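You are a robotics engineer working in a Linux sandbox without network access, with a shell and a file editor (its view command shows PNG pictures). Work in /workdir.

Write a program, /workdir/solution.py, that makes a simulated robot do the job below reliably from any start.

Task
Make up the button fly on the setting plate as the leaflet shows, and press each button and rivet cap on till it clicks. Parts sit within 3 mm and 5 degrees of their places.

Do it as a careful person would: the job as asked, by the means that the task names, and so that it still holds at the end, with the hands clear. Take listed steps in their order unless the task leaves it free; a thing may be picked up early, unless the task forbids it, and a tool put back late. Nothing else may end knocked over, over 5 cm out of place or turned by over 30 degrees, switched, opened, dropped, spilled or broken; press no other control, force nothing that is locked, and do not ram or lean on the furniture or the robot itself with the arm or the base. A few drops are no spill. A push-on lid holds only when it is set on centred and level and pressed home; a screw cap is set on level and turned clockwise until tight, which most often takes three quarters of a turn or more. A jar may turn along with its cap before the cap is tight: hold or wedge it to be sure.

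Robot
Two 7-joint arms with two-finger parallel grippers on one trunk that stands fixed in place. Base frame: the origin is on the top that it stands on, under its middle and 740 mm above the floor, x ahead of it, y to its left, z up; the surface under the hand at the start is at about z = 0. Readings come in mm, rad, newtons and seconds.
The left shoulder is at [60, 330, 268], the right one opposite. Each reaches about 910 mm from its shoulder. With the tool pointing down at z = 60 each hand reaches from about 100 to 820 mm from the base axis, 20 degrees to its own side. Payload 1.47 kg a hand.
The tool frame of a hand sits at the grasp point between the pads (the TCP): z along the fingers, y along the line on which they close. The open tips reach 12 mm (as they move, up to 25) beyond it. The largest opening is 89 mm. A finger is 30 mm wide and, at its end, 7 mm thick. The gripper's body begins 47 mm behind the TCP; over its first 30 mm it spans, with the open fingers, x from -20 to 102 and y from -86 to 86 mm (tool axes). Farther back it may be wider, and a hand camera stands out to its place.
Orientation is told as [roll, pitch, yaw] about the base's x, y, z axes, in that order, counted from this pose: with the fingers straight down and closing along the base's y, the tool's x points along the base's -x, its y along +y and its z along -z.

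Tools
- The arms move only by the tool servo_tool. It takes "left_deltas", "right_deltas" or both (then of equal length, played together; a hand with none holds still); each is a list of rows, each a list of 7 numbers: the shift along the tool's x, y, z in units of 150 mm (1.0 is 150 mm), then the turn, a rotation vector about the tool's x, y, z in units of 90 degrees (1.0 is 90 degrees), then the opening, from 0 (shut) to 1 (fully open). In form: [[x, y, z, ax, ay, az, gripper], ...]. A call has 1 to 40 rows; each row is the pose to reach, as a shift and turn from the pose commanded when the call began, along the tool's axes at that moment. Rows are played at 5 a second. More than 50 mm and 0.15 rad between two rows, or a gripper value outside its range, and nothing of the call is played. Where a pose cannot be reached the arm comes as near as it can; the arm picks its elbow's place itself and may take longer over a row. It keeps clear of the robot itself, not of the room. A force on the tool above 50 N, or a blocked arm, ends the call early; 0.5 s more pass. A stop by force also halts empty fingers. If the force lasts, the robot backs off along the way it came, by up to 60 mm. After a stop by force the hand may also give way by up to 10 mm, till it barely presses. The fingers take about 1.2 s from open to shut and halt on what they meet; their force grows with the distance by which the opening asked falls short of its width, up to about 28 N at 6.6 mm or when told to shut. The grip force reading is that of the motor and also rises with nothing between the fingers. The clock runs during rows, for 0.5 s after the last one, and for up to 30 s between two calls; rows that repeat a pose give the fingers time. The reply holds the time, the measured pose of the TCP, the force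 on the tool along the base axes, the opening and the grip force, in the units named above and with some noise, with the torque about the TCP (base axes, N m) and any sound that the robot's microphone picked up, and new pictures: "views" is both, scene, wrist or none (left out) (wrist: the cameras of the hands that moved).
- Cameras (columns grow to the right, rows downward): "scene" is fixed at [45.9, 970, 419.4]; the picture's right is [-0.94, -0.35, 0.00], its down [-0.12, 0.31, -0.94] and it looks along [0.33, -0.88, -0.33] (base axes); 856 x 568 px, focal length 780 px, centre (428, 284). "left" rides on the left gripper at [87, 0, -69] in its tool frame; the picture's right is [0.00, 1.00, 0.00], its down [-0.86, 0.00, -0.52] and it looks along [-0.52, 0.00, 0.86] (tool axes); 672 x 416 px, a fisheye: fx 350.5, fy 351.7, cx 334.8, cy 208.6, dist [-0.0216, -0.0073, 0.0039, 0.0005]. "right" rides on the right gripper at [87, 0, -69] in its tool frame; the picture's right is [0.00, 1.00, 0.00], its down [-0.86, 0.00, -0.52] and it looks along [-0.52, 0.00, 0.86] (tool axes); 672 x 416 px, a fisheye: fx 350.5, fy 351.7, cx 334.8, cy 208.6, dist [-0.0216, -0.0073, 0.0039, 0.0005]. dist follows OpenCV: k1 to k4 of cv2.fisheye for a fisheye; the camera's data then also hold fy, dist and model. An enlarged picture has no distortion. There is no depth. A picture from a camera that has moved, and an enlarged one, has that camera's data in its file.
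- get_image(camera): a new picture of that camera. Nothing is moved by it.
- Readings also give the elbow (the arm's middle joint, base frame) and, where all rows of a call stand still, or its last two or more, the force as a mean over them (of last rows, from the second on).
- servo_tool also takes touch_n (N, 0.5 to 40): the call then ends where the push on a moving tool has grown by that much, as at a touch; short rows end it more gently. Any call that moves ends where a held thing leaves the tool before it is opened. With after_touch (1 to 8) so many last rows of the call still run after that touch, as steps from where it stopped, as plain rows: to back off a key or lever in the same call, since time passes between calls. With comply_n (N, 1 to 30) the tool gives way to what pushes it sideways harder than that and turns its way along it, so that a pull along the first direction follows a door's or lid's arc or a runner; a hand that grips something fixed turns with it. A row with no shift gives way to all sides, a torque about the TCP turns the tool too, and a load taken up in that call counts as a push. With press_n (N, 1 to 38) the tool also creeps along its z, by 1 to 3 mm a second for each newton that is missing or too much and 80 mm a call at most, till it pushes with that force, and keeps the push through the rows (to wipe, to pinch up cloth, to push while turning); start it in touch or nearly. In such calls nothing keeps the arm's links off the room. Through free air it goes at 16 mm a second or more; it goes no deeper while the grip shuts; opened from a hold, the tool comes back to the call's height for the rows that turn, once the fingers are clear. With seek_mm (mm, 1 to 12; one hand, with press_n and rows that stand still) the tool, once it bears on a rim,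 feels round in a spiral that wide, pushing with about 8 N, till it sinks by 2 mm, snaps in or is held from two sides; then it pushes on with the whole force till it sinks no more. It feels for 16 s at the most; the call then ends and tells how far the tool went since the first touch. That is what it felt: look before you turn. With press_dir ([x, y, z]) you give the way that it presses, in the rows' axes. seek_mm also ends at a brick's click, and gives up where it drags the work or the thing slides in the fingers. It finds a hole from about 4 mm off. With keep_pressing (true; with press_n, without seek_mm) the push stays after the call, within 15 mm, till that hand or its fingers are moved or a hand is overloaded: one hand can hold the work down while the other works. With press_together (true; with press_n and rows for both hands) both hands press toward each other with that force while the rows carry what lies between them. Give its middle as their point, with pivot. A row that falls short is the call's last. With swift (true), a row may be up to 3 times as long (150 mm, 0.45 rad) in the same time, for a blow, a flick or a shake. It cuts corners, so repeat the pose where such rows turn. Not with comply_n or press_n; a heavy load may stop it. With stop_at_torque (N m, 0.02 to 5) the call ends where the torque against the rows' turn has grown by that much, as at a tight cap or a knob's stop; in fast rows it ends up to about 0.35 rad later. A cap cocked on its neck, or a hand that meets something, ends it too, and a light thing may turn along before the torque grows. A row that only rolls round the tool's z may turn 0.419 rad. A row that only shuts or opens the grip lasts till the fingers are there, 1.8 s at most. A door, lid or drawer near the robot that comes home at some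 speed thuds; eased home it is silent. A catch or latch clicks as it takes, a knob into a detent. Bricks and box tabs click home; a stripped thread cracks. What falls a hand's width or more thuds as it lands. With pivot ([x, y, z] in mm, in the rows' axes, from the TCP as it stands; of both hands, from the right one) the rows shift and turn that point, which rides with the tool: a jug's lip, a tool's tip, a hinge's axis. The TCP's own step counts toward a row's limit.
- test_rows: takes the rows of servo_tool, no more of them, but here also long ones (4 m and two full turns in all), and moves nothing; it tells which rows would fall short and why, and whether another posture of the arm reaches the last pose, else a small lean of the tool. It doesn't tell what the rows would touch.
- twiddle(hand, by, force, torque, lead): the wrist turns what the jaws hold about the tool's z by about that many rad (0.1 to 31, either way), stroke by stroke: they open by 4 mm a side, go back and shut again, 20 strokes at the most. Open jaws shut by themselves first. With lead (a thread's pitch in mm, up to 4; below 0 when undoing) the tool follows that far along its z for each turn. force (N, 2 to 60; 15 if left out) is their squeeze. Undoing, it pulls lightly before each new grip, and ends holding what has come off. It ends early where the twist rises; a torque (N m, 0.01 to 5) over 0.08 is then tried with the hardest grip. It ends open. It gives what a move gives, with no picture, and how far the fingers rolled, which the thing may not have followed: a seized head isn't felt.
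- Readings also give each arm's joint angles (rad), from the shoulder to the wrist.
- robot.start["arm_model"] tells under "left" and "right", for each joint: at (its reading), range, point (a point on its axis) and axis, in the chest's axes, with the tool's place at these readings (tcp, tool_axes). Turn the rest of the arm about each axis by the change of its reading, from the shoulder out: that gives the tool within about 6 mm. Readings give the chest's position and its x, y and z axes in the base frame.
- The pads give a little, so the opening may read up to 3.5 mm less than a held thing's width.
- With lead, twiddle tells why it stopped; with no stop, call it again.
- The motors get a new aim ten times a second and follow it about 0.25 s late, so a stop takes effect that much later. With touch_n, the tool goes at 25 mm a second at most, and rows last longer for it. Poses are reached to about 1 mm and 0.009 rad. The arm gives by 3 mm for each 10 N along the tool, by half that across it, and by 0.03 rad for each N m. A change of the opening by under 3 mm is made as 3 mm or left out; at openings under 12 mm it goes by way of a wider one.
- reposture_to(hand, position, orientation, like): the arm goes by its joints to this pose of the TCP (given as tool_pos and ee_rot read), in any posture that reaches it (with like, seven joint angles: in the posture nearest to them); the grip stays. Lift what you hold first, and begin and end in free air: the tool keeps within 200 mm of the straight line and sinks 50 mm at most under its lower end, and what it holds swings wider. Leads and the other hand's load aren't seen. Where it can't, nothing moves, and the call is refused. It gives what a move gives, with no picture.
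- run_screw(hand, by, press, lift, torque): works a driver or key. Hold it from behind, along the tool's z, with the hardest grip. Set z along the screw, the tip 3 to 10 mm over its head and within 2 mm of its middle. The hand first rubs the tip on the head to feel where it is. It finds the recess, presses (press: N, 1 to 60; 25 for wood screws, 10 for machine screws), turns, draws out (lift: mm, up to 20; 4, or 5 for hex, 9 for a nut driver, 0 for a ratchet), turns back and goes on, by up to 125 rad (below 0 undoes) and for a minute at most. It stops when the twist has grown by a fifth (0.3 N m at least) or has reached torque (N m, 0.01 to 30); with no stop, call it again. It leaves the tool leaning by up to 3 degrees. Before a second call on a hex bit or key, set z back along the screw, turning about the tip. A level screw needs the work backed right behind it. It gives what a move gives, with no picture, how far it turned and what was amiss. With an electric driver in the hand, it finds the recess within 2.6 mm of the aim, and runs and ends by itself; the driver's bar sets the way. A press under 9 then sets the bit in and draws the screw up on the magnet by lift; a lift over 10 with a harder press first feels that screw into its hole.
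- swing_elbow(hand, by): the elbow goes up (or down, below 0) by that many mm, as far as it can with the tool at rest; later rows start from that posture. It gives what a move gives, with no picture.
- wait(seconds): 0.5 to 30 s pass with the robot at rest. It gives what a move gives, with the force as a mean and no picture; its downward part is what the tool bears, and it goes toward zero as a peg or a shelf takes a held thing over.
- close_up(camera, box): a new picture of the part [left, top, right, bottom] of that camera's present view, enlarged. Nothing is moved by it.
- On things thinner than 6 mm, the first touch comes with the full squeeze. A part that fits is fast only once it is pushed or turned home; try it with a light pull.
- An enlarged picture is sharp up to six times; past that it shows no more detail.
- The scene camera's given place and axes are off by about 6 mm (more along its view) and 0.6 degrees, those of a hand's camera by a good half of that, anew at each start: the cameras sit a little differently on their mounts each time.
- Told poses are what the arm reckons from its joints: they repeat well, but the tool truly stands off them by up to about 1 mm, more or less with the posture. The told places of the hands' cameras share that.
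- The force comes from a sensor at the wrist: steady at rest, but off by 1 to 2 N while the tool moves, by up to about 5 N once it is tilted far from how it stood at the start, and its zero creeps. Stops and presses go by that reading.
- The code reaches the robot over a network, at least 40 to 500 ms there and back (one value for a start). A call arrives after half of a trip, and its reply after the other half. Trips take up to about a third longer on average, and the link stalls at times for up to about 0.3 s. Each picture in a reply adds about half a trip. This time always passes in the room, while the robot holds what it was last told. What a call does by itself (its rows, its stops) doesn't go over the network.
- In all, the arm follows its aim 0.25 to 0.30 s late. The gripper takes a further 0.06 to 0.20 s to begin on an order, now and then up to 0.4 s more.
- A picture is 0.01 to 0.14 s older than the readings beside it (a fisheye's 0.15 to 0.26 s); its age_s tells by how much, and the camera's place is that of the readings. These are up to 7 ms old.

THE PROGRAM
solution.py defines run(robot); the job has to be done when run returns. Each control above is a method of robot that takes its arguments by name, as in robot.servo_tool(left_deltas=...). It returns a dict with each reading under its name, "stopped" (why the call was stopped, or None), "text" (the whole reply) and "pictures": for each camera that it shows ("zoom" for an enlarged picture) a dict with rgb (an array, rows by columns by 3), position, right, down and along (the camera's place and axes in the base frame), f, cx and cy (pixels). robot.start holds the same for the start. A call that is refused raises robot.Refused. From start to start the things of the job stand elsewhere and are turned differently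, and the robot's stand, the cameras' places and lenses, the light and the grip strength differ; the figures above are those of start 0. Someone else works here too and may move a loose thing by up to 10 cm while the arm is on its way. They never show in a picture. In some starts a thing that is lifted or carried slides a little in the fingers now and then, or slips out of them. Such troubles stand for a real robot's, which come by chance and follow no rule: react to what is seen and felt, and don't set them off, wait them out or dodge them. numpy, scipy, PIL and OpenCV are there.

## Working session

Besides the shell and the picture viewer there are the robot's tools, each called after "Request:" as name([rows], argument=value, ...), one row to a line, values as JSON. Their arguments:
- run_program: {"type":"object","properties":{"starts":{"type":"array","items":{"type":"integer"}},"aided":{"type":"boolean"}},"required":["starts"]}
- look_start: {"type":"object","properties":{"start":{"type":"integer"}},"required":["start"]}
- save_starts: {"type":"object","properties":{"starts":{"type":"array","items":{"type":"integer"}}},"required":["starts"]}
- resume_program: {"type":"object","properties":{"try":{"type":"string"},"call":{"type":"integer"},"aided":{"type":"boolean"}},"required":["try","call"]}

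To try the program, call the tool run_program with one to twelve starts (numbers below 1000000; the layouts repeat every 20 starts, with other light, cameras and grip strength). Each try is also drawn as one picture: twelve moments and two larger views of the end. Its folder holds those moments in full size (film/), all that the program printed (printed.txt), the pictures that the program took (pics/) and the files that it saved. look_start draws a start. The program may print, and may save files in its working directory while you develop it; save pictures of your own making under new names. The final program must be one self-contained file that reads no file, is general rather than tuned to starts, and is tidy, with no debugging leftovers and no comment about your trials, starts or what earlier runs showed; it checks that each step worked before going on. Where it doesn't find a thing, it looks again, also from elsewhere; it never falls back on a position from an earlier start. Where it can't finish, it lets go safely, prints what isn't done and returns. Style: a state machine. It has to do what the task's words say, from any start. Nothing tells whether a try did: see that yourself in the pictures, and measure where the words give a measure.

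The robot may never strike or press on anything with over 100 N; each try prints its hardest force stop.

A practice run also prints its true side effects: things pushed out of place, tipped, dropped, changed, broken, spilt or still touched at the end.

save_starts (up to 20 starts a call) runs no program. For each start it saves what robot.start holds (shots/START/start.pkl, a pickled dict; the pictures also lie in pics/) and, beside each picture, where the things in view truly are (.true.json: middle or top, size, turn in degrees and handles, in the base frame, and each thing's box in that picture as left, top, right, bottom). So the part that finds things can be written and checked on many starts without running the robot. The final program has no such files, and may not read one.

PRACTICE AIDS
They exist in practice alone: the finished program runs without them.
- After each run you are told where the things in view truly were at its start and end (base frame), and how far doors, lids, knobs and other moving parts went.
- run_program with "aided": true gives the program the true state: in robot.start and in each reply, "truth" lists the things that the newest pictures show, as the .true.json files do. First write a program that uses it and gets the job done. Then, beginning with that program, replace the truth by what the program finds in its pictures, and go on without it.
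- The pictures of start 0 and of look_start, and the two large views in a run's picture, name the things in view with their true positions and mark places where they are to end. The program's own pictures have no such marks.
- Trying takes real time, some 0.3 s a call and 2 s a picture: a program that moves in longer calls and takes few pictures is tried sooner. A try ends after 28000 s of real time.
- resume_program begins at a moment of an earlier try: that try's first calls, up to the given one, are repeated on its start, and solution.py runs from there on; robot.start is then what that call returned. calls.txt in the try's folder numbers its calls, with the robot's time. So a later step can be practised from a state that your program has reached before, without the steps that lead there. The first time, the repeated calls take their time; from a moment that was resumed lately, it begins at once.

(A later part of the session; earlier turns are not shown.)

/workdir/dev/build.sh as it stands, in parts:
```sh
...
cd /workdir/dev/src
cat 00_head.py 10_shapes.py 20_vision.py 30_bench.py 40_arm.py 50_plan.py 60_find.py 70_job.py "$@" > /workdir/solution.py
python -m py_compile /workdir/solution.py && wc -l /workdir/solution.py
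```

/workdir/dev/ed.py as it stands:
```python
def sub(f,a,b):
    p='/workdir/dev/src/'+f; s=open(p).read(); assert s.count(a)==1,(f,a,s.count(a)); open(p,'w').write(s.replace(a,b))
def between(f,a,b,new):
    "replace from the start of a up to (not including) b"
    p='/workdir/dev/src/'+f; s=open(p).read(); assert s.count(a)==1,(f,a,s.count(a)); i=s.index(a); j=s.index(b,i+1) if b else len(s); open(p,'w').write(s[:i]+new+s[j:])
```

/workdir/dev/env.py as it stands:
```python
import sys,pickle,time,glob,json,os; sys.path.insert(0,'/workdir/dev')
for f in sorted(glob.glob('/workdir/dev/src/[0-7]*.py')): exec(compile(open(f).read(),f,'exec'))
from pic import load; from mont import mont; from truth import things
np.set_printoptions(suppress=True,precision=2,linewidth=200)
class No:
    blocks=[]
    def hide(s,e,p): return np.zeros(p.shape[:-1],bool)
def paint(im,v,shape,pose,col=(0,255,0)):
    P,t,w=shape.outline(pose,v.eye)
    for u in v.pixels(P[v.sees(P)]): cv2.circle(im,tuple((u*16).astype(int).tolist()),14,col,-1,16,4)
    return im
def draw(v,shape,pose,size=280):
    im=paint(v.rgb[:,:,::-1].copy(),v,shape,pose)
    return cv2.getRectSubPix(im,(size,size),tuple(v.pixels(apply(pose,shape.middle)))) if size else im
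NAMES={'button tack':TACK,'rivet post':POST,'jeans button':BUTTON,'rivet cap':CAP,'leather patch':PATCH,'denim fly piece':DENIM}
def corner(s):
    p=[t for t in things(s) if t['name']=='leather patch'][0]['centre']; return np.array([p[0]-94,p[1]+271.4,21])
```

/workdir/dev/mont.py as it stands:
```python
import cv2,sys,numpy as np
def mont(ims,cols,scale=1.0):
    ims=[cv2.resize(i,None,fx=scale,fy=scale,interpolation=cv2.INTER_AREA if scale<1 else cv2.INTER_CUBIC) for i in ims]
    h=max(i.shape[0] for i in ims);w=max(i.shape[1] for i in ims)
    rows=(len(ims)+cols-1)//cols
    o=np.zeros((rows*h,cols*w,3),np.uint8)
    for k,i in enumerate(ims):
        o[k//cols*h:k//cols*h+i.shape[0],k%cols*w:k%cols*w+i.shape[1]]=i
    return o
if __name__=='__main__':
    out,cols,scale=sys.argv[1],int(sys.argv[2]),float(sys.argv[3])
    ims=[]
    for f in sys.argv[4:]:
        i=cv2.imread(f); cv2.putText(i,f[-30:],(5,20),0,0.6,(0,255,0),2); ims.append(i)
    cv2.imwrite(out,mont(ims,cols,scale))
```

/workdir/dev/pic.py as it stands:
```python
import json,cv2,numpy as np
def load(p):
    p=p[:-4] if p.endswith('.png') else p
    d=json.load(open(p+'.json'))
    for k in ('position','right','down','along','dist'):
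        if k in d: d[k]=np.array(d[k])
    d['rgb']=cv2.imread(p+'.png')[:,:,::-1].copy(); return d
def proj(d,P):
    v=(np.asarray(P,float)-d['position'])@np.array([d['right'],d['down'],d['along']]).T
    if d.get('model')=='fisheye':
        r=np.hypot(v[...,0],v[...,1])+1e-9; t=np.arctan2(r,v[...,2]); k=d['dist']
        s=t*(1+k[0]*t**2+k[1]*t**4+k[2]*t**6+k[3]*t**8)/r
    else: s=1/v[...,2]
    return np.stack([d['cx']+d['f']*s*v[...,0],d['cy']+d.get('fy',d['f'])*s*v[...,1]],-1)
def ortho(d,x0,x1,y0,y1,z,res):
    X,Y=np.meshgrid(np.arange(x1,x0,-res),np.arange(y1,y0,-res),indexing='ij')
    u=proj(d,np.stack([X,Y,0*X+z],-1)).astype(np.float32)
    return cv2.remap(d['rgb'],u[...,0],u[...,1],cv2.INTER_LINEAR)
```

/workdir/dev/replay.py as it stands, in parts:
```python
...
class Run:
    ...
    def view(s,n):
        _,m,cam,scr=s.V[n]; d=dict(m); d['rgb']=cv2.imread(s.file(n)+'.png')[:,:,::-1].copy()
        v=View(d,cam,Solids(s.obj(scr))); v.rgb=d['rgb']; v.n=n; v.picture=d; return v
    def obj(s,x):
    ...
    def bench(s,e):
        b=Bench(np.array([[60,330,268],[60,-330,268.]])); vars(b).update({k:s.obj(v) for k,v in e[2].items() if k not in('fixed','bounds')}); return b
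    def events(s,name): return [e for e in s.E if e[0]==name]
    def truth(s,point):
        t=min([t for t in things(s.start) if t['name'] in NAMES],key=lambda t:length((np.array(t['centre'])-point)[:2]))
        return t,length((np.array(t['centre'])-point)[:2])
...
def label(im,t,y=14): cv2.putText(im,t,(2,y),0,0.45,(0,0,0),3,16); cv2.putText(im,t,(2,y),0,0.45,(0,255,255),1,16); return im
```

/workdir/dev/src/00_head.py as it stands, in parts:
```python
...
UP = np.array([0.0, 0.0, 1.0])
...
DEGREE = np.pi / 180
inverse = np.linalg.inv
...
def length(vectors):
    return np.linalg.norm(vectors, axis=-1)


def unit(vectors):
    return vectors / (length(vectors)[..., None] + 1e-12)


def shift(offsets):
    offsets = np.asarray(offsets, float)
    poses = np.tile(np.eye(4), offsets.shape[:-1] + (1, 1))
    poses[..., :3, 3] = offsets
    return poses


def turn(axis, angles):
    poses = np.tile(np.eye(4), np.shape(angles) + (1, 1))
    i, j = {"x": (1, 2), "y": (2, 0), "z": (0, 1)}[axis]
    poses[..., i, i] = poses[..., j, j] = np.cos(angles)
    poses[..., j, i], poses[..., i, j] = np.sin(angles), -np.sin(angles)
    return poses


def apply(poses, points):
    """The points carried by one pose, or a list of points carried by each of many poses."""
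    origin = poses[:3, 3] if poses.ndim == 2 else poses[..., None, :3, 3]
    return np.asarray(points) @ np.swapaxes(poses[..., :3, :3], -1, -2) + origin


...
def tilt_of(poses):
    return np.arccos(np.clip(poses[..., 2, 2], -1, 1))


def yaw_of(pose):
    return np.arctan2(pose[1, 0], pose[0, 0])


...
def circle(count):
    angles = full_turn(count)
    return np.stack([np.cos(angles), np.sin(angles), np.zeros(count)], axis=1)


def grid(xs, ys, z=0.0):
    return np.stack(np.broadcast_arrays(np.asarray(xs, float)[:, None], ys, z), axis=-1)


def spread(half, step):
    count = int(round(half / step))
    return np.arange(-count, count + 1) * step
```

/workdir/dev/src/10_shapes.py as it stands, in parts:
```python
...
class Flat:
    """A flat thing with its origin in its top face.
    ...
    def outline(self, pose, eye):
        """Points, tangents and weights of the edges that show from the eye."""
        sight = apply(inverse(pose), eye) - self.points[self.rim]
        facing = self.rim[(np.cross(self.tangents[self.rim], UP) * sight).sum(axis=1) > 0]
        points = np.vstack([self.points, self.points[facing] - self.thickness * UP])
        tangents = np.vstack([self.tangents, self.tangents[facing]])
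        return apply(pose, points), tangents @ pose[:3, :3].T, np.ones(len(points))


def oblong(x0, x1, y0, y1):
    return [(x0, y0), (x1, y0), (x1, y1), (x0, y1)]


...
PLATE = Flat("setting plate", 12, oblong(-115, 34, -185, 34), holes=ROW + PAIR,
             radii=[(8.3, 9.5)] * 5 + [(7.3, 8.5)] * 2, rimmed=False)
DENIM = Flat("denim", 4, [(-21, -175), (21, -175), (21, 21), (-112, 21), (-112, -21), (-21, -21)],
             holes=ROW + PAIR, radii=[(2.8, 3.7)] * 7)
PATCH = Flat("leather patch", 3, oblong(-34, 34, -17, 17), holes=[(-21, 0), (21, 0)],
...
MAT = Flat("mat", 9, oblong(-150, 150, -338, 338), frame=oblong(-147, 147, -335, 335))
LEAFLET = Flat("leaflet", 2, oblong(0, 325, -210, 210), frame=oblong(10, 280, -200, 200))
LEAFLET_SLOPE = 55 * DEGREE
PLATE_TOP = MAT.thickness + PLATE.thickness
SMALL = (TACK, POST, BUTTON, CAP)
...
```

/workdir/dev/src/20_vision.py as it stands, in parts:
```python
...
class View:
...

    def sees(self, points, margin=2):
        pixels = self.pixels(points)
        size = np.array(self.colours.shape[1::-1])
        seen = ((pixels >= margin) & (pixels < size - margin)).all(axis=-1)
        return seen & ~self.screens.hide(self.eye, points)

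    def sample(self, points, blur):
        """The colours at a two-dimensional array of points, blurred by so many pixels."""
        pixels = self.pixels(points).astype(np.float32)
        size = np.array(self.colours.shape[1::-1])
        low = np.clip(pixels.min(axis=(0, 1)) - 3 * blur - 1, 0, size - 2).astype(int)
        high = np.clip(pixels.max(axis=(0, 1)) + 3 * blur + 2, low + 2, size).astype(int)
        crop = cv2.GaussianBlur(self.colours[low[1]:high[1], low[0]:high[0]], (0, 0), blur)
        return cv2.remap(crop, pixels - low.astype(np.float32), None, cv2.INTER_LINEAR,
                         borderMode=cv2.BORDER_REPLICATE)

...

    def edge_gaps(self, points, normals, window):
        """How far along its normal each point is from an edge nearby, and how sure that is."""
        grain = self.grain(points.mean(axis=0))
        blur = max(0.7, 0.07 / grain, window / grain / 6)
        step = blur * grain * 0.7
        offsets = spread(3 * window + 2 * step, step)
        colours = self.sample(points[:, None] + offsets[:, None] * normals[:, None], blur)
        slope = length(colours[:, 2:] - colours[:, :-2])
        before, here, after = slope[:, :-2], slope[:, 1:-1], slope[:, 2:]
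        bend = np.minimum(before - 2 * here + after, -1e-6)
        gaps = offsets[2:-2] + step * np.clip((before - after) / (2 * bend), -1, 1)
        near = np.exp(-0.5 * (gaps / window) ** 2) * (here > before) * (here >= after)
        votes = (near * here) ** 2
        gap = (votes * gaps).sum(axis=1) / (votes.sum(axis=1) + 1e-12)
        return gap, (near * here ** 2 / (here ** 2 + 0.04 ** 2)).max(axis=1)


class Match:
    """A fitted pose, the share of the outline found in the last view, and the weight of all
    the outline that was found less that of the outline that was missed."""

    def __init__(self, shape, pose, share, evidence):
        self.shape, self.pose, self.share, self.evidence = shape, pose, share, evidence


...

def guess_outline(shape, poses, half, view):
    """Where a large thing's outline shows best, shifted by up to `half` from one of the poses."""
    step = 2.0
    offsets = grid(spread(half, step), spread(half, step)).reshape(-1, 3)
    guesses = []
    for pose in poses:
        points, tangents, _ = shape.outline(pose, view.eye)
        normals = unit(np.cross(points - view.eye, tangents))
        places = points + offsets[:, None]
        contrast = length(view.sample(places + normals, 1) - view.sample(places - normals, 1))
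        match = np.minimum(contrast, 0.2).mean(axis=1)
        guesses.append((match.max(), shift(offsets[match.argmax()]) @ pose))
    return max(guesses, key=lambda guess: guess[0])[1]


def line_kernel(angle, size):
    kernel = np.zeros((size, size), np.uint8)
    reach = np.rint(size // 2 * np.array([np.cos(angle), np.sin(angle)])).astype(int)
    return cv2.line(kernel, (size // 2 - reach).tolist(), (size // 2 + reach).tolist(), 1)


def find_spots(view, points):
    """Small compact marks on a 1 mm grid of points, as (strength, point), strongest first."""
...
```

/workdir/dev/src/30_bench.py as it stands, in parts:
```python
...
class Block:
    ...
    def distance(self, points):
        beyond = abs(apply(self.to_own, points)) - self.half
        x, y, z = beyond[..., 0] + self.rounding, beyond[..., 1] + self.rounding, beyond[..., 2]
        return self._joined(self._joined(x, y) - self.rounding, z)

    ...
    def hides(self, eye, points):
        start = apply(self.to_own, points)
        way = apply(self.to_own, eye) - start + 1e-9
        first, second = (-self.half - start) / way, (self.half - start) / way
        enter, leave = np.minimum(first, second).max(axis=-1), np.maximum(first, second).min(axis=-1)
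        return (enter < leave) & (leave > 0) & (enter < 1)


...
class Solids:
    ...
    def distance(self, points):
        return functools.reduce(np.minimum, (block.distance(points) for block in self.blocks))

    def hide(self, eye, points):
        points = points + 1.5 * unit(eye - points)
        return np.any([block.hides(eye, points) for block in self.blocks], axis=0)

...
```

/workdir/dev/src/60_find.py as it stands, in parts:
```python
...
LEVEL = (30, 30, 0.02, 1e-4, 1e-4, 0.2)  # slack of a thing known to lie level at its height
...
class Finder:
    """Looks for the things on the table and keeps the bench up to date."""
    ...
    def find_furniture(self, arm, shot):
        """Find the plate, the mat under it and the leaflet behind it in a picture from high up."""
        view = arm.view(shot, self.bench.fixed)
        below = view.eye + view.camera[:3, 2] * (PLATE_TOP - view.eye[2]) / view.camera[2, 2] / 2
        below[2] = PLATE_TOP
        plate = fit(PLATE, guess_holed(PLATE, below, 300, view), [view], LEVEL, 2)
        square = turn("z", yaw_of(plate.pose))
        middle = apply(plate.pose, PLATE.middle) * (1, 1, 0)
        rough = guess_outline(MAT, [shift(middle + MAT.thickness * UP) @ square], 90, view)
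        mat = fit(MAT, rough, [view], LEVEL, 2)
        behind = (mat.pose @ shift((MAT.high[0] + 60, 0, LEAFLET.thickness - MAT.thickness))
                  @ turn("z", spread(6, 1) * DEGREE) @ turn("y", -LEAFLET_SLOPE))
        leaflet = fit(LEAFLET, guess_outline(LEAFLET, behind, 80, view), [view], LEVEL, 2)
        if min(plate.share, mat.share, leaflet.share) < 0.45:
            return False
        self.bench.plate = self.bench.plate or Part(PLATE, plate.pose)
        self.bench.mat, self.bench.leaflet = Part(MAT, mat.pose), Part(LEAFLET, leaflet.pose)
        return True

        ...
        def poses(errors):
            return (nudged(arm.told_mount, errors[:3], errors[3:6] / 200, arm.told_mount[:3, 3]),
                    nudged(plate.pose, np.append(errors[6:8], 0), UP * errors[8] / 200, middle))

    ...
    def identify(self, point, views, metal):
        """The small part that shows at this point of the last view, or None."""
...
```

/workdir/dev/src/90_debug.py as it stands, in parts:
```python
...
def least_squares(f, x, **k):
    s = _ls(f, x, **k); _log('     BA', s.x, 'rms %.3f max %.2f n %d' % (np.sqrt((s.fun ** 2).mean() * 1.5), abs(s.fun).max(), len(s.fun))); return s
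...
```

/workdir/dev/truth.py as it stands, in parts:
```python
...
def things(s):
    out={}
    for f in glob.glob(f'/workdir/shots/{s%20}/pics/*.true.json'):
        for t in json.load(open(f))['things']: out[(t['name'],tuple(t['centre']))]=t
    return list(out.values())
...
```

View /workdir/dev/m1.png

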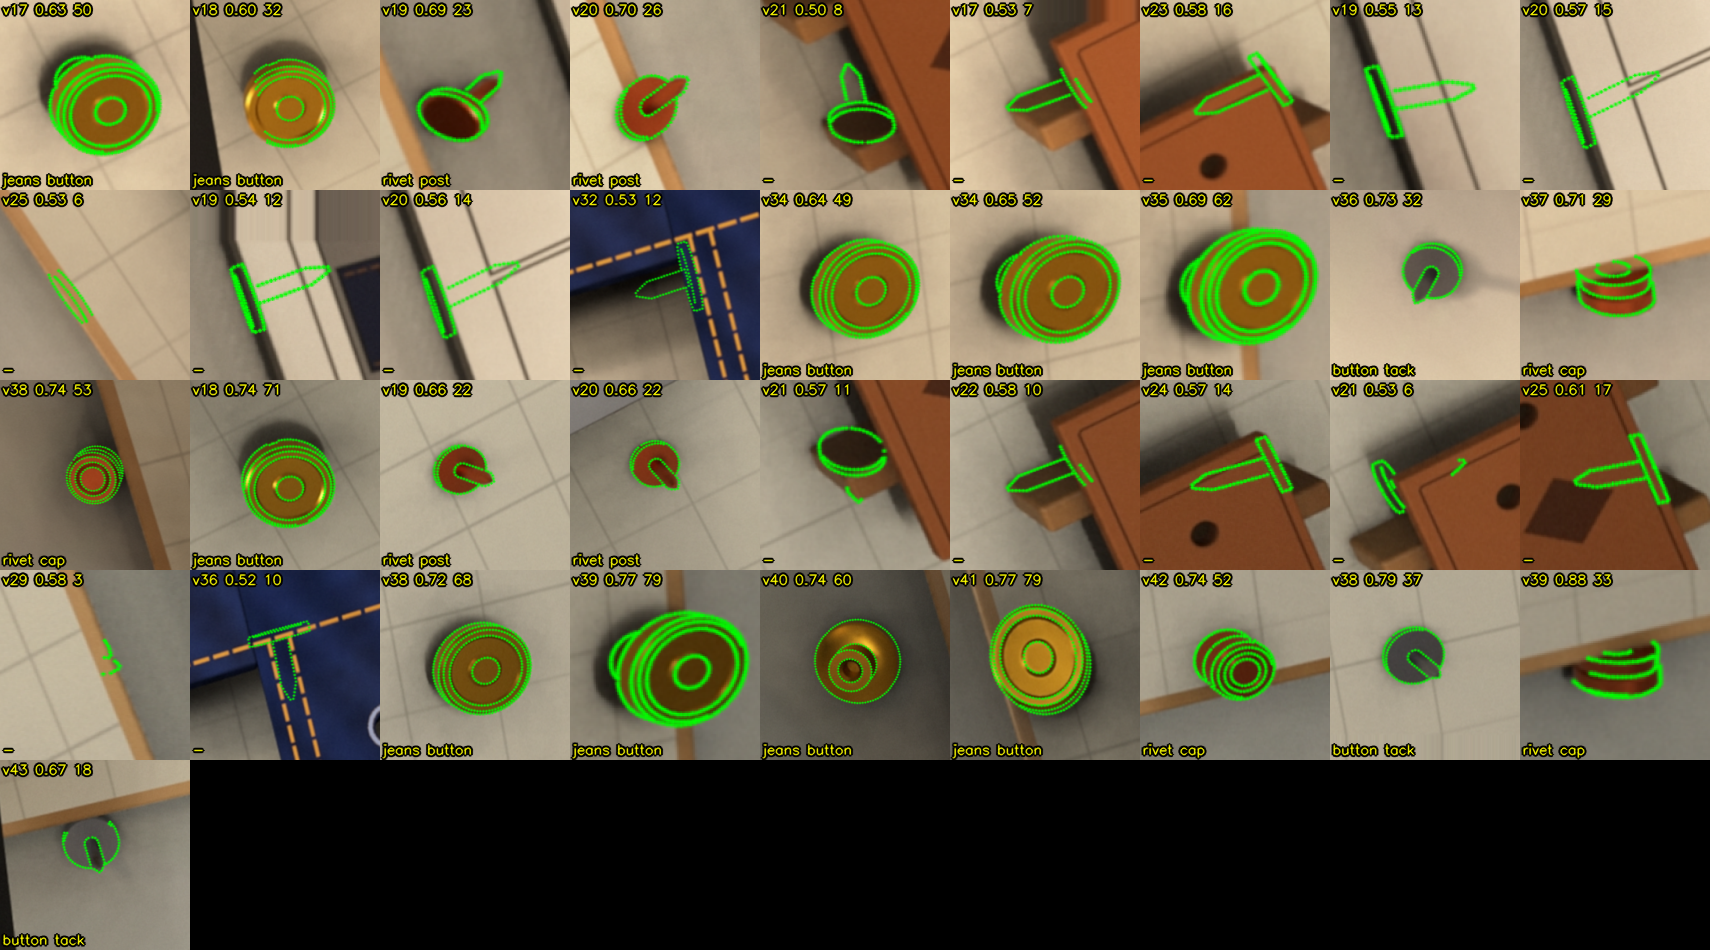

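View /workdir/dev/m2.png

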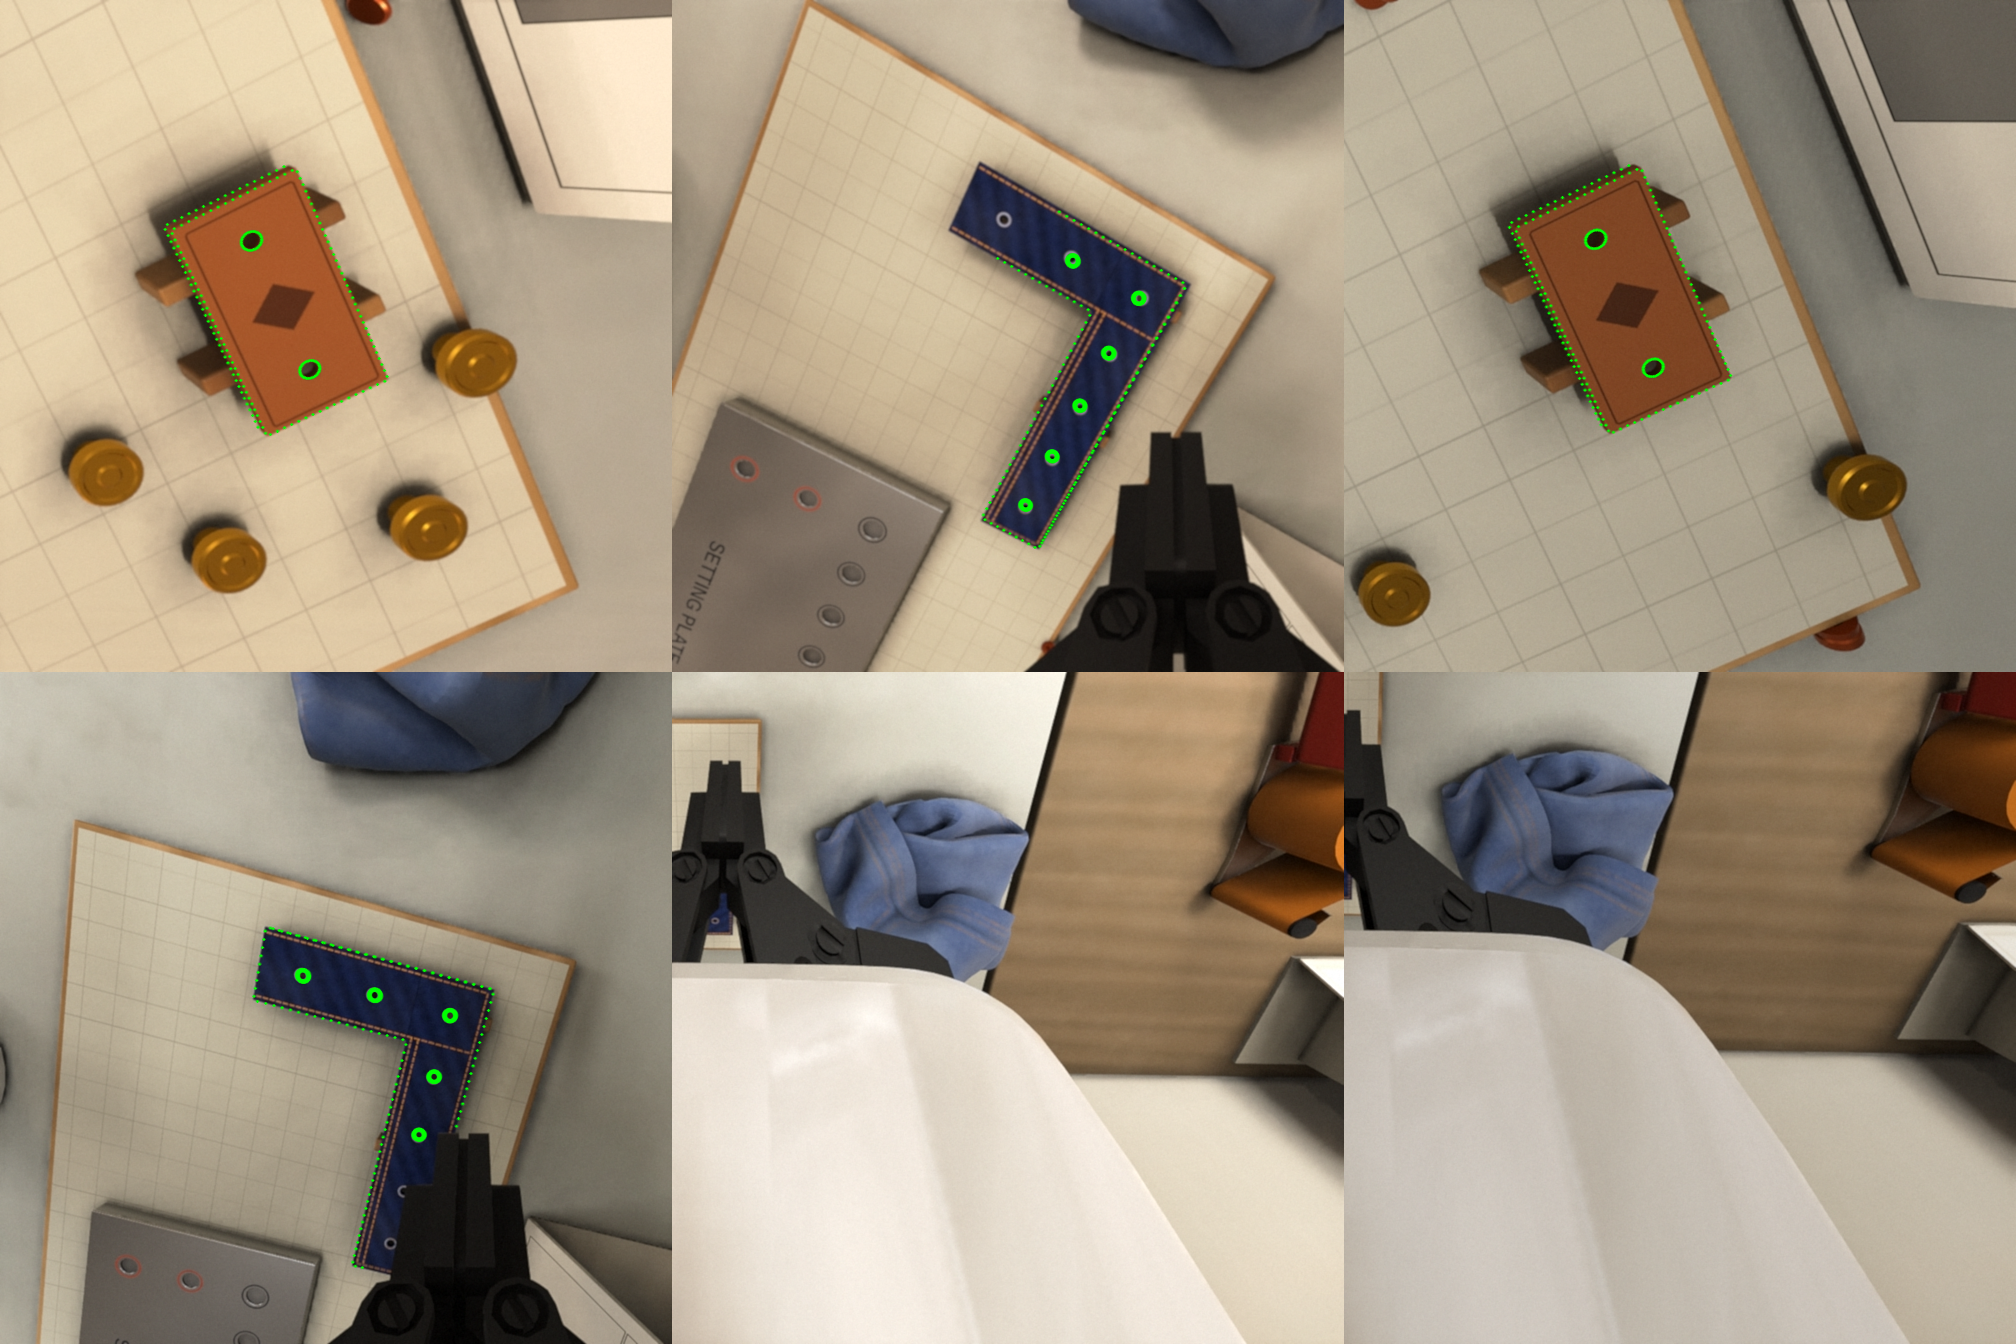

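```bash
cd /workdir && python - <<'EOF'
import sys; sys.path.insert(0,'dev')
from ed import *
between('20_vision.py','    def edge_gaps','class Match','''    def edge_gaps(self, points, normals, window):
        """How far along its normal each point is from an edge nearby that runs the same way,
        and how sure that is."""
        grain = self.grain(points.mean(axis=0))
        blur = max(0.7, 0.07 / grain, window / grain / 6)
        step = blur * grain * 0.7
        offsets = spread(3 * window + 2 * step, step)
        lines = points[:, None] + offsets[:, None] * normals[:, None]
        aside = 1.5 * step * unit(np.cross(normals, points - self.eye))[:, None]
        left, right = np.split(self.sample(np.vstack([lines + aside, lines - aside]), blur), 2)
        colours = (left + right) / 2
        slope = length(colours[:, 2:] - colours[:, :-2])
        before, here, after = slope[:, :-2], slope[:, 1:-1], slope[:, 2:]
        bend = np.minimum(before - 2 * here + after, -1e-6)
        gaps = offsets[2:-2] + step * np.clip((before - after) / (2 * bend), -1, 1)
        askew = length(left - right)[:, 2:-2] / (here + 1e-6)
        near = np.exp(-0.5 * (gaps / window) ** 2 - 2 * askew ** 2) * (here > before) * (here >= after)
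        votes = (near * here) ** 2
        gap = (votes * gaps).sum(axis=1) / (votes.sum(axis=1) + 1e-12)
        return gap, (near * here ** 2 / (here ** 2 + 0.04 ** 2)).max(axis=1)


''')
between('20_vision.py','def guess_outline','def line_kernel','''def clearest(shape, poses, view):
    """Of these poses of a large thing, the one in which its outline shows best."""
    points, normals = shape.points[shape.rim], np.cross(shape.tangents[shape.rim], UP)
    inside, outside = (view.sample(apply(poses, points + side * normals), 1) for side in (-1.5, 1.5))
    return poses[np.minimum(length(inside - outside), 0.25).sum(axis=1).argmax()]


''')
between('10_shapes.py','''        sight = apply(inverse(pose), eye) - self.points[self.rim]''','def oblong','''        sight = apply(inverse(pose), eye) - self.points[self.rim]
        facing = self.rim[(np.cross(self.tangents[self.rim], UP) * sight).sum(axis=1) > 0]
        points = self.points.copy()
        points[facing] -= self.thickness * UP
        return apply(pose, points), self.tangents @ pose[:3, :3].T, np.ones(len(points))


''')
sub('10_shapes.py','radii=[(2.8, 3.7)] * 7)','radii=[(2.8, 3.7)] * 7, rimmed=False)')
sub('30_bench.py','''        return (enter < leave) & (leave > 0) & (enter < 1)''','''        crossed = (enter < leave) & (leave > 0) & (enter < 1)
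        if not self.rounding or not crossed.any():
            return crossed
        nearest = -(start * way)[..., :2].sum(axis=-1) / (way ** 2)[..., :2].sum(axis=-1)
        nearest = np.clip(nearest, np.maximum(enter, 0), np.minimum(leave, 1))
        return crossed & (self.distance(points + nearest[..., None] * (eye - points)) < 0.01)''')
between('60_find.py','''        square = turn("z", yaw_of(plate.pose))''','        self.bench.plate = self','''        pose = plate.pose @ shift(PLATE.middle - PLATE.thickness * UP)
        for axis in np.eye(3)[[0, 1, 0]]:
            pose = clearest(MAT, pose @ shift(np.outer(spread(90, 1), axis)), view)
        mat = fit(MAT, pose, [view], LEVEL, 1.5)
        pose = mat.pose @ shift((MAT.high[0] + 70, 0, 2 - MAT.thickness))
        slope = turn("y", -LEAFLET_SLOPE)
        for moves in (shift(grid(spread(60, 1), 0)) @ turn("z", spread(6, 0.5) * DEGREE),
                      shift(grid([0], spread(120, 1))),
                      shift(grid(spread(6, 1), 0)) @ turn("z", spread(2, 0.25) * DEGREE)):
            pose = clearest(LEAFLET, pose @ moves.reshape(-1, 4, 4) @ slope, view) @ inverse(slope)
        leaflet = fit(LEAFLET, pose @ slope, [view], LEVEL, 1.5)
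        if min(plate.share, mat.share, leaflet.share) < 0.35:
            return False
''')
sub('10_shapes.py','LEAFLET = Flat("leaflet", 2, oblong(0, 325, -210, 210), frame=oblong(10, 280, -200, 200))','LEAFLET = Flat("leaflet", 3, oblong(0, 325, -210, 210))')
EOF
cat > dev/t_furn.py <<'EOF'
exec(open('/workdir/dev/replay.py').read())
out=[]; _fit=fit; log=[]
def fit(*a,**k):
    m=_fit(*a,**k); log.append(m); return m
for d in sys.argv[1:]:
    r=Run(d); v=r.view(1); c=corner(r.start); im=v.rgb[:,:,::-1].copy(); e=r.events('find_furniture')[0]; b=r.bench(e); F=Finder(b,None); log.clear()
    class A: view=lambda s,*a: v
    t=time.time(); ok=F.find_furniture(A(),None)
    print(d,ok,'%.1fs'%(time.time()-t),*['%s yaw %.1f s %.2f |'%((m.pose[:2,3]-c[:2]).round(1),yaw_of(m.pose)/DEGREE,m.share) for m in log],'slope %.1f'%(tilt_of(_fit(LEAFLET,log[-1].pose,[v],(9,9,.02,1e-4,.2,.1),3).pose)/DEGREE))
    for m in log: paint(im,v,m.shape,m.pose)
    out.append(im)
cv2.imwrite('/workdir/dev/m1.png',mont(out,3 if len(out)>4 else 2))
EOF
python dev/t_furn.py 006_start2 006_start6
cat > dev/t_reid.py <<'EOF'
exec(open('/workdir/dev/replay.py').read())
_fit=fit; log=[]
def fit(*a,**k):
    m=_fit(*a,**k); log.append(m); return m
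T=[];Fa=[]
for d in sys.argv[1:]:
    r=Run(d)
    for e in r.events('identify'):
        pt,vs,metal=r.obj(e[1])[:3]; F=Finder(r.bench(e),None); log.clear(); F.identify(pt,vs,metal); m=max(log,key=F._merit)
        t,dist=r.truth(apply(m.pose,m.shape.middle))
        (T if dist<4 and NAMES[t['name']] is m.shape else Fa).append((round(float(m.share),2),round(m.evidence),m.shape.name[-4:],vs[-1].n))
print(sorted(T)); print(sorted(Fa)[::-1][:25])
EOF
python dev/t_reid.py 006_start2 006_start6; grep -B6 "SETBACK" runs/006_start2/log.txt | cut -c1-200; grep repost runs/006_start2/log.txt | tail -3 | cut -c1-220
```

```text
006_start2 True 0.9s [-0.2 -2.1] yaw 0.5 s 0.51 | [ -6.8 -73.1] yaw -0.0 s 0.56 | [165.4  44.8] yaw 1.0 s 0.43 | slope 55.0
006_start6 True 0.8s [-5.6 -0.1] yaw -0.0 s 0.56 | [ -9.  -69.4] yaw 0.2 s 0.60 | [175.  -86.7] yaw -1.4 s 0.72 | slope 58.5
[(0.52, 11, ' cap', 37), (0.54, 11, 'post', 19), (0.54, 30, 'tton', 17), (0.55, 23, 'tton', 18), (0.57, 35, 'tton', 34), (0.58, 12, 'tack', 43), (0.58, 37, 'tton', 34), (0.59, 41, 'tton', 35), (0.6, 17, 'post', 19), (0.6, 17, 'post', 20), (0.6, 17, 'post', 20), (0.6, 31, ' cap', 42), (0.65, 53, 'tton', 39), (0.67, 26, 'tack', 36), (0.68, 44, ' cap', 38), (0.68, 59, 'tton', 38), (0.69, 61, 'tton', 18), (0.7, 54, 'tton', 40), (0.72, 22, ' cap', 39), (0.73, 31, 'tack', 38), (0.74, 72, 'tton', 41)]
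[(0.87, 9, 'post', 24), (0.76, 5, 'post', 23), (0.52, 6, 'tack', 25), (0.5, 9, 'tack', 20), (0.5, 9, 'tack', 19), (0.49, 7, 'tack', 25), (0.48, 8, 'tack', 19), (0.47, 6, 'tack', 20), (0.45, 5, 'tack', 20), (0.43, 1, 'post', 19), (0.42, 1, 'tack', 28), (0.41, 1, 'tack', 27), (0.39, 0, 'tack', 29), (0.38, -1, 'post', 22), (0.37, -2, 'tack', 36), (0.36, -2, 'tack', 27), (0.36, -2, 'post', 21), (0.36, -3, 'tack', 32), (0.34, -2, 'post', 17), (0.34, -3, 'tack', 26), (0.33, -4, 'post', 21), (0.32, -7, 'tack', 33), (0.32, -7, 'tack', 32), (0.32, -7, 'post', 21), (0.31, -7, 'tack', 35)]
 285.0         #107 repost left [200.88  92.3  209.74] rot [0.004, 0.314, -3.138] F [0.2, 0.0, -0.4] w 0.0  q [ 1.21 -0.8   0.04  2.79 -0.31  1.06  1.38] dq 0.05
 286.5         #108 wait left [200.68  91.8  209.94] rot [0.002, 0.314, -3.141] F [0.1, 0.0, -0.2] w 0.0 
 286.5      _scan [left .] -> v53 (1.4s)
 290.3         #110 repost left [  1.48 184.   210.34] rot [0.001, 0.316, -2.88] F [0.2, -0.5, -0.3] w 0.0  q [ 2.19 -0.98  0.05  2.8  -0.16  1.56  2.49] dq 0.06
 291.9         #111 wait left [  1.58 183.9  210.34] rot [0.0, 0.314, -2.88] F [0.1, -0.3, -0.4] w 0.0 
 291.9      _scan [left .] -> v54 (1.3s)
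 291.9   SETBACK search no free way for the left arm
 280.0         #104 repost left [ 105.58 -141.3   209.54] rot [-0.003, 0.314, 1.832] F [0.2, 0.2, 0.3] w 0.0  q [ 1.39 -0.16  0.1   2.37 -0.07  0.62  0.24] dq 0.10
 285.0         #107 repost left [200.88  92.3  209.74] rot [0.004, 0.314, -3.138] F [0.2, 0.0, -0.4] w 0.0  q [ 1.21 -0.8   0.04  2.79 -0.31  1.06  1.38] dq 0.05
 290.3         #110 repost left [  1.48 184.   210.34] rot [0.001, 0.316, -2.88] F [0.2, -0.5, -0.3] w 0.0  q [ 2.19 -0.98  0.05  2.8  -0.16  1.56  2.49] dq 0.06
```

```bash
cd /workdir && cat > dev/t_leaf.py <<'EOF'
exec(open('/workdir/dev/replay.py').read())
from pic import proj
d=load('/workdir/start0/pics/000_scene')
obs=np.array([(83.5,165),(297,111.5),(233,421)])  # top-left(y+), top-right, bottom-left
dl=load('/workdir/start0/pics/000_left'); obl=np.array([(509,181),(208,180)])
def pts(x):
    T=shift((x[0],x[1],2))@turn('z',x[2])@turn('y',-x[3]); return apply(T,[(x[4],210,0),(x[4],-210,0),(0,210,0),(0,-210,0)])
s=least_squares(lambda x:np.r_[(proj(d,pts(x)[:3])-obs-x[5:7]).ravel(),(proj(dl,pts(x)[2:])-obl).ravel(),x[5:7]/8],[490,150,0,1,300,0,0]); print(s.x,s.x[3]/DEGREE,s.fun,pts(s.x))
for n in range(20):
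    for t in things(n):
        if t['name'] not in NAMES: print(n,t['name'],np.array(t['centre'])-corner(n)*(1,1,0),t['size'],t['yaw'])
r=Run('006_start6'); b=r.bench(r.E[-1]); c=corner(6)
for n in (1,2,15,27):
  v=r.view(n); print(n,[(sl,round(m.share,2),round(tilt_of(m.pose)/DEGREE,1)) for sl in (57,60,63) for m in [fit(LEAFLET,shift((c[0]+175,c[1]-86.7,2))@turn('z',-.024)@turn('y',-sl*DEGREE),[v],(9,9,.02,1e-4,.2,.1),4)]])
EOF
python dev/t_leaf.py; python dev/mont.py dev/m1.png 5 0.45 shots/{0..19}/pics/000_scene.png
```

```text
[486.93 159.87  -0.01   1.05 299.74   0.81   9.16] 60.04353016971337 [ 0.53  0.16 -0.7  -0.3   0.18  0.29 -1.81  0.49  1.73 -0.87  0.1   1.14] [[637.75 369.04 261.69]
 [635.43 -50.95 261.69]
 [488.09 369.87   2.  ]
 [485.76 -50.13   2.  ]]
3 button fly leaflet [260.  -63.4 133. ] [420.0, 193.0, 265.0] -91.0
1 [(57, np.float64(0.57), np.float64(59.8)), (60, np.float64(0.58), np.float64(62.4)), (63, np.float64(0.86), np.float64(59.9))]
2 [(57, np.float64(0.62), np.float64(59.2)), (60, np.float64(0.87), np.float64(60.1)), (63, np.float64(0.88), np.float64(60.2))]
15 [(57, np.float64(0.78), np.float64(59.4)), (60, np.float64(0.87), np.float64(60.4)), (63, np.float64(0.87), np.float64(60.3))]
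27 [(57, np.float64(0.83), np.float64(58.9)), (60, np.float64(0.86), np.float64(59.3)), (63, np.float64(0.86), np.float64(59.8))]
```

View /workdir/dev/m1.png

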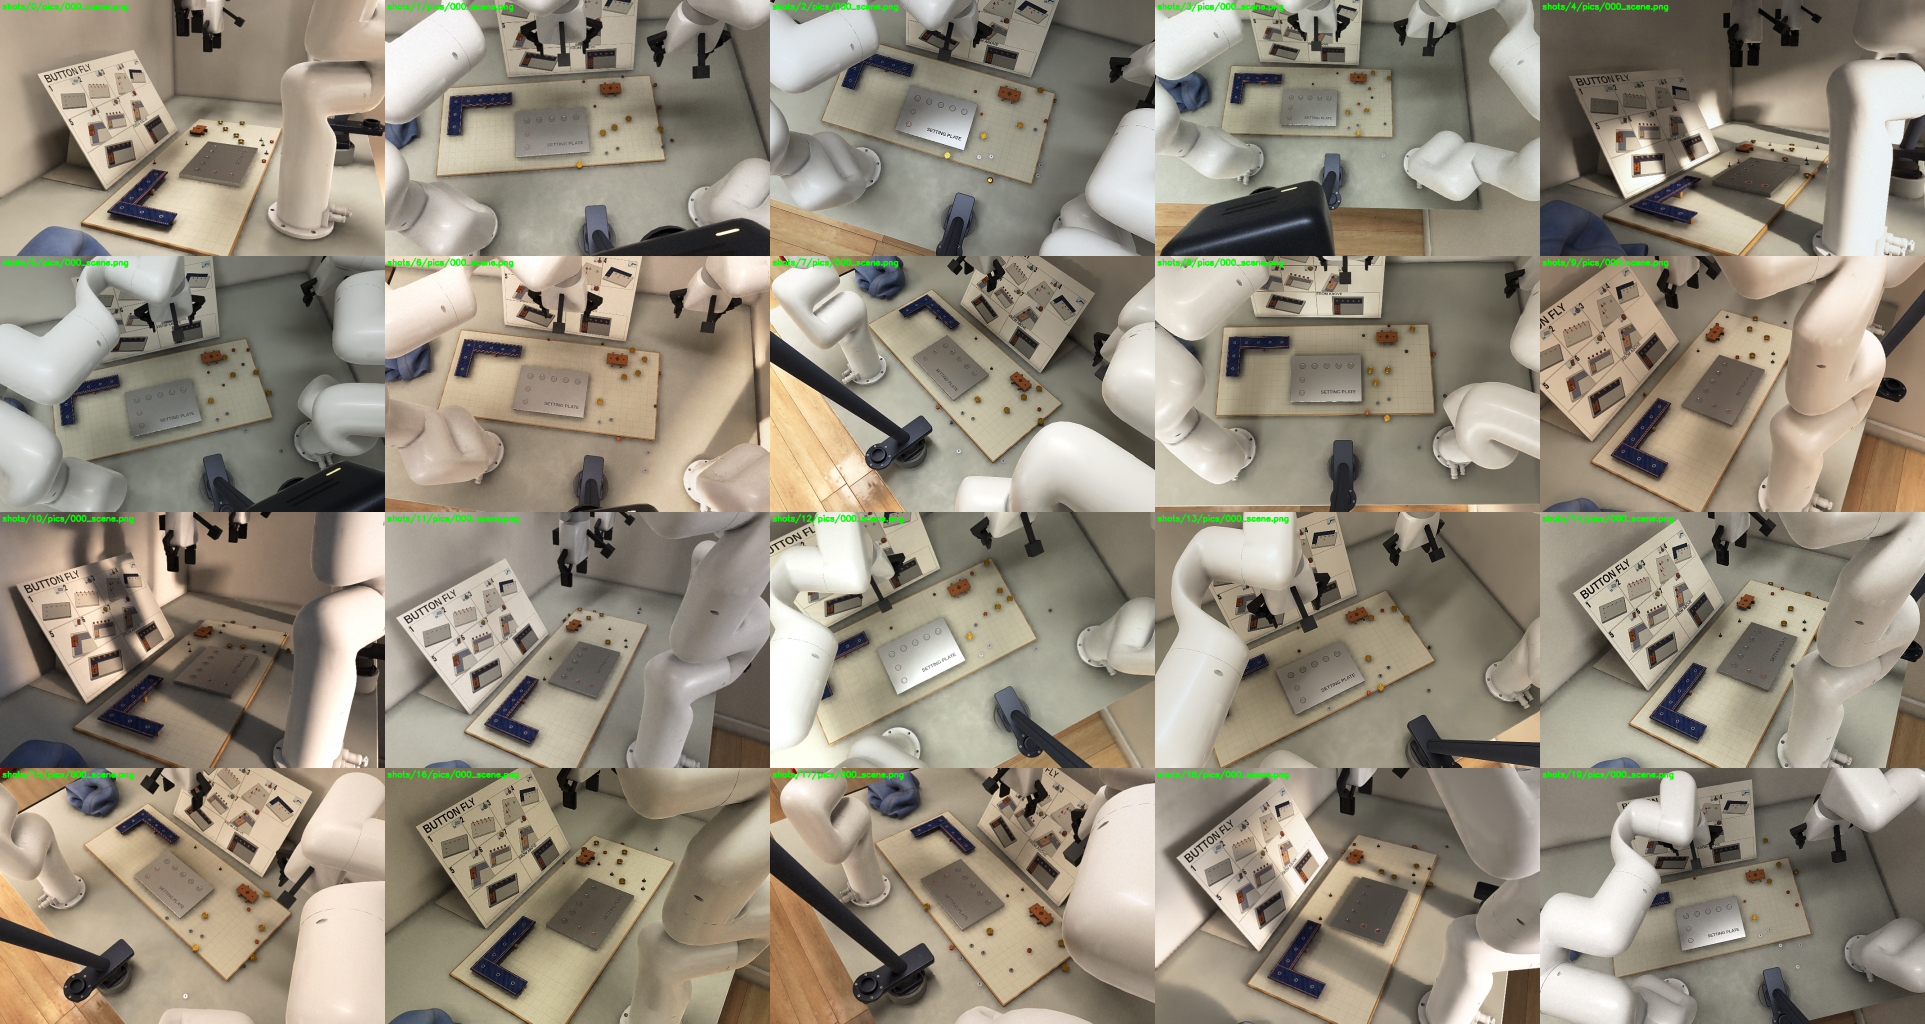

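```bash
cd /workdir && python - <<'EOF'
import sys; sys.path.insert(0,'dev')
from ed import *
sub('10_shapes.py','oblong(0, 325, -210, 210)','oblong(0, 300, -210, 210)')
sub('10_shapes.py','55 * DEGREE','60 * DEGREE')
between('20_vision.py','    def sees(','    def sample','''    def frames(self, points, margin=2):
        """Whether the points fall in the picture, short of a fisheye's dark corners."""
        pixels = self.pixels(points)
        size = np.array(self.colours.shape[1::-1])
        return (((pixels >= margin) & (pixels < size - margin)).all(axis=-1)
                & (unit(points - self.eye) @ self.camera[:3, 2] > 0.55))

    def sees(self, points, margin=2):
        return self.frames(points, margin) & ~self.screens.hide(self.eye, points)

''')
sub('20_vision.py','''    return poses[np.minimum(length(inside - outside), 0.25).sum(axis=1).argmax()]''','''    contrast = np.minimum(length(inside - outside), 0.25) * view.frames(apply(poses, points))
    return poses[contrast.sum(axis=1).argmax()]''')
EOF
python dev/t_furn.py 006_start2 006_start6
cat > dev/t_spots.py <<'EOF'
exec(open('/workdir/dev/replay.py').read())
out=[]
for d in sys.argv[1:]:
    r=Run(d); T=[t for t in things(r.start) if NAMES.get(t['name']) in SMALL]
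    for e in r.events('_scan')[:5]:
        v=r.obj(e[3]); reach=v.eye[2]; pts=v.eye*(1,1,0)+grid(spread(reach+30,1),spread(reach+30,1),10)
        sp=[s for s in find_spots(v,pts) if length((s[1]-v.eye)[:2])<reach]; P=np.array([p for _,p in sp]).reshape(-1,3); line=[]
        im=v.rgb[:,:,::-1].copy()
        for k,(s,p) in enumerate(sp[:25]): u=v.pixels(p).astype(int).tolist(); cv2.circle(im,u,12,(0,255,0),1); cv2.putText(im,str(k),(u[0]+12,u[1]),0,.4,(0,0,255),1)
        for t in T:
            c=np.array(t['centre'])
            if v.frames(c,12) and length((c-v.eye)[:2])<reach:
                dd=length(np.cross(P-c,unit(v.eye-c))) if len(P) else np.array([99]); k=dd.argmin()
                line.append('%s%s:%s'%(t['name'].split()[1][0],'' if v.sees(c) else '(hid)','#%d/%.2f'%(k,sp[k][0]) if dd[k]<8 else 'MISS%s'%c[:2]))
        print(d,v.n,len(sp),*line); out.append(label(im,'%s v%d'%(d,v.n)))
cv2.imwrite('/workdir/dev/m1.png',mont(out[:9],3))
EOF
python dev/t_spots.py 006_start2 006_start6
```

```text
006_start2 True 1.0s [-0.2 -2.1] yaw 0.5 s 0.51 | [ -6.8 -73.1] yaw -0.0 s 0.56 | [ 168.  -115.2] yaw 1.0 s 0.85 | slope 60.6
006_start6 True 0.9s [-5.6 -0.1] yaw -0.0 s 0.56 | [ -9.  -69.4] yaw 0.2 s 0.60 | [174.9 -84.3] yaw -1.4 s 0.73 | slope 62.5
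006_start2 16 24 t(hid):MISS[195.  -5.] t(hid):MISS[207. -40.] p:#1/0.92 p:#2/0.80 b:#0/1.13 b:MISS[171.  88.] b(hid):MISS[324. -98.] b(hid):MISS[138. -56.]
006_start2 31 23 p(hid):MISS[391.  64.]
006_start2 37 22 t:#12/0.26 t:#15/0.14 t:#7/0.83 t(hid):MISS[ 193. -190.] t:#10/0.48 p:#5/0.96 p:#9/0.70 b:#2/1.06 b:#4/1.01 b:#0/1.36 b:#1/1.20 b:#3/1.01 c:#8/0.81 c:#6/0.89
006_start2 44 19 t:#4/0.51 t(hid):MISS[ 225. -190.] p:#2/0.69 p:#6/0.44 b:#0/1.06 b:#1/0.85 c:#5/0.48 c:#3/0.61
006_start2 45 16 t:#4/0.56 t:#8/0.40 t:#5/0.55 t:#6/0.45 t:#7/0.43 p:#3/0.64 b:#1/1.15 b:#0/1.22 b:#2/1.06
006_start6 15 22 t(hid):MISS[195.  -5.] t(hid):MISS[207. -40.] p:#3/0.66 p:#2/0.72 b:#1/1.11 b:#0/1.23 c(hid):MISS[152. -68.]
006_start6 27 25 p:#0/0.65
006_start6 33 26 t:#12/0.27 t:#15/0.14 t:#9/0.42 t:#6/0.68 t:#10/0.29 p:#5/0.74 b:#4/1.07 b:#0/1.28 b:#1/1.26 b:#2/1.23 b:#3/1.14 c:#8/0.60 c:#7/0.65
006_start6 39 16 t(hid):MISS[ 269. -174.] p:#4/0.42 b:#1/1.06 b:#0/1.08 b:#2/0.90 b:#5/0.40 c:#3/0.44
006_start6 40 24 p(hid):MISS[458. 195.]
```

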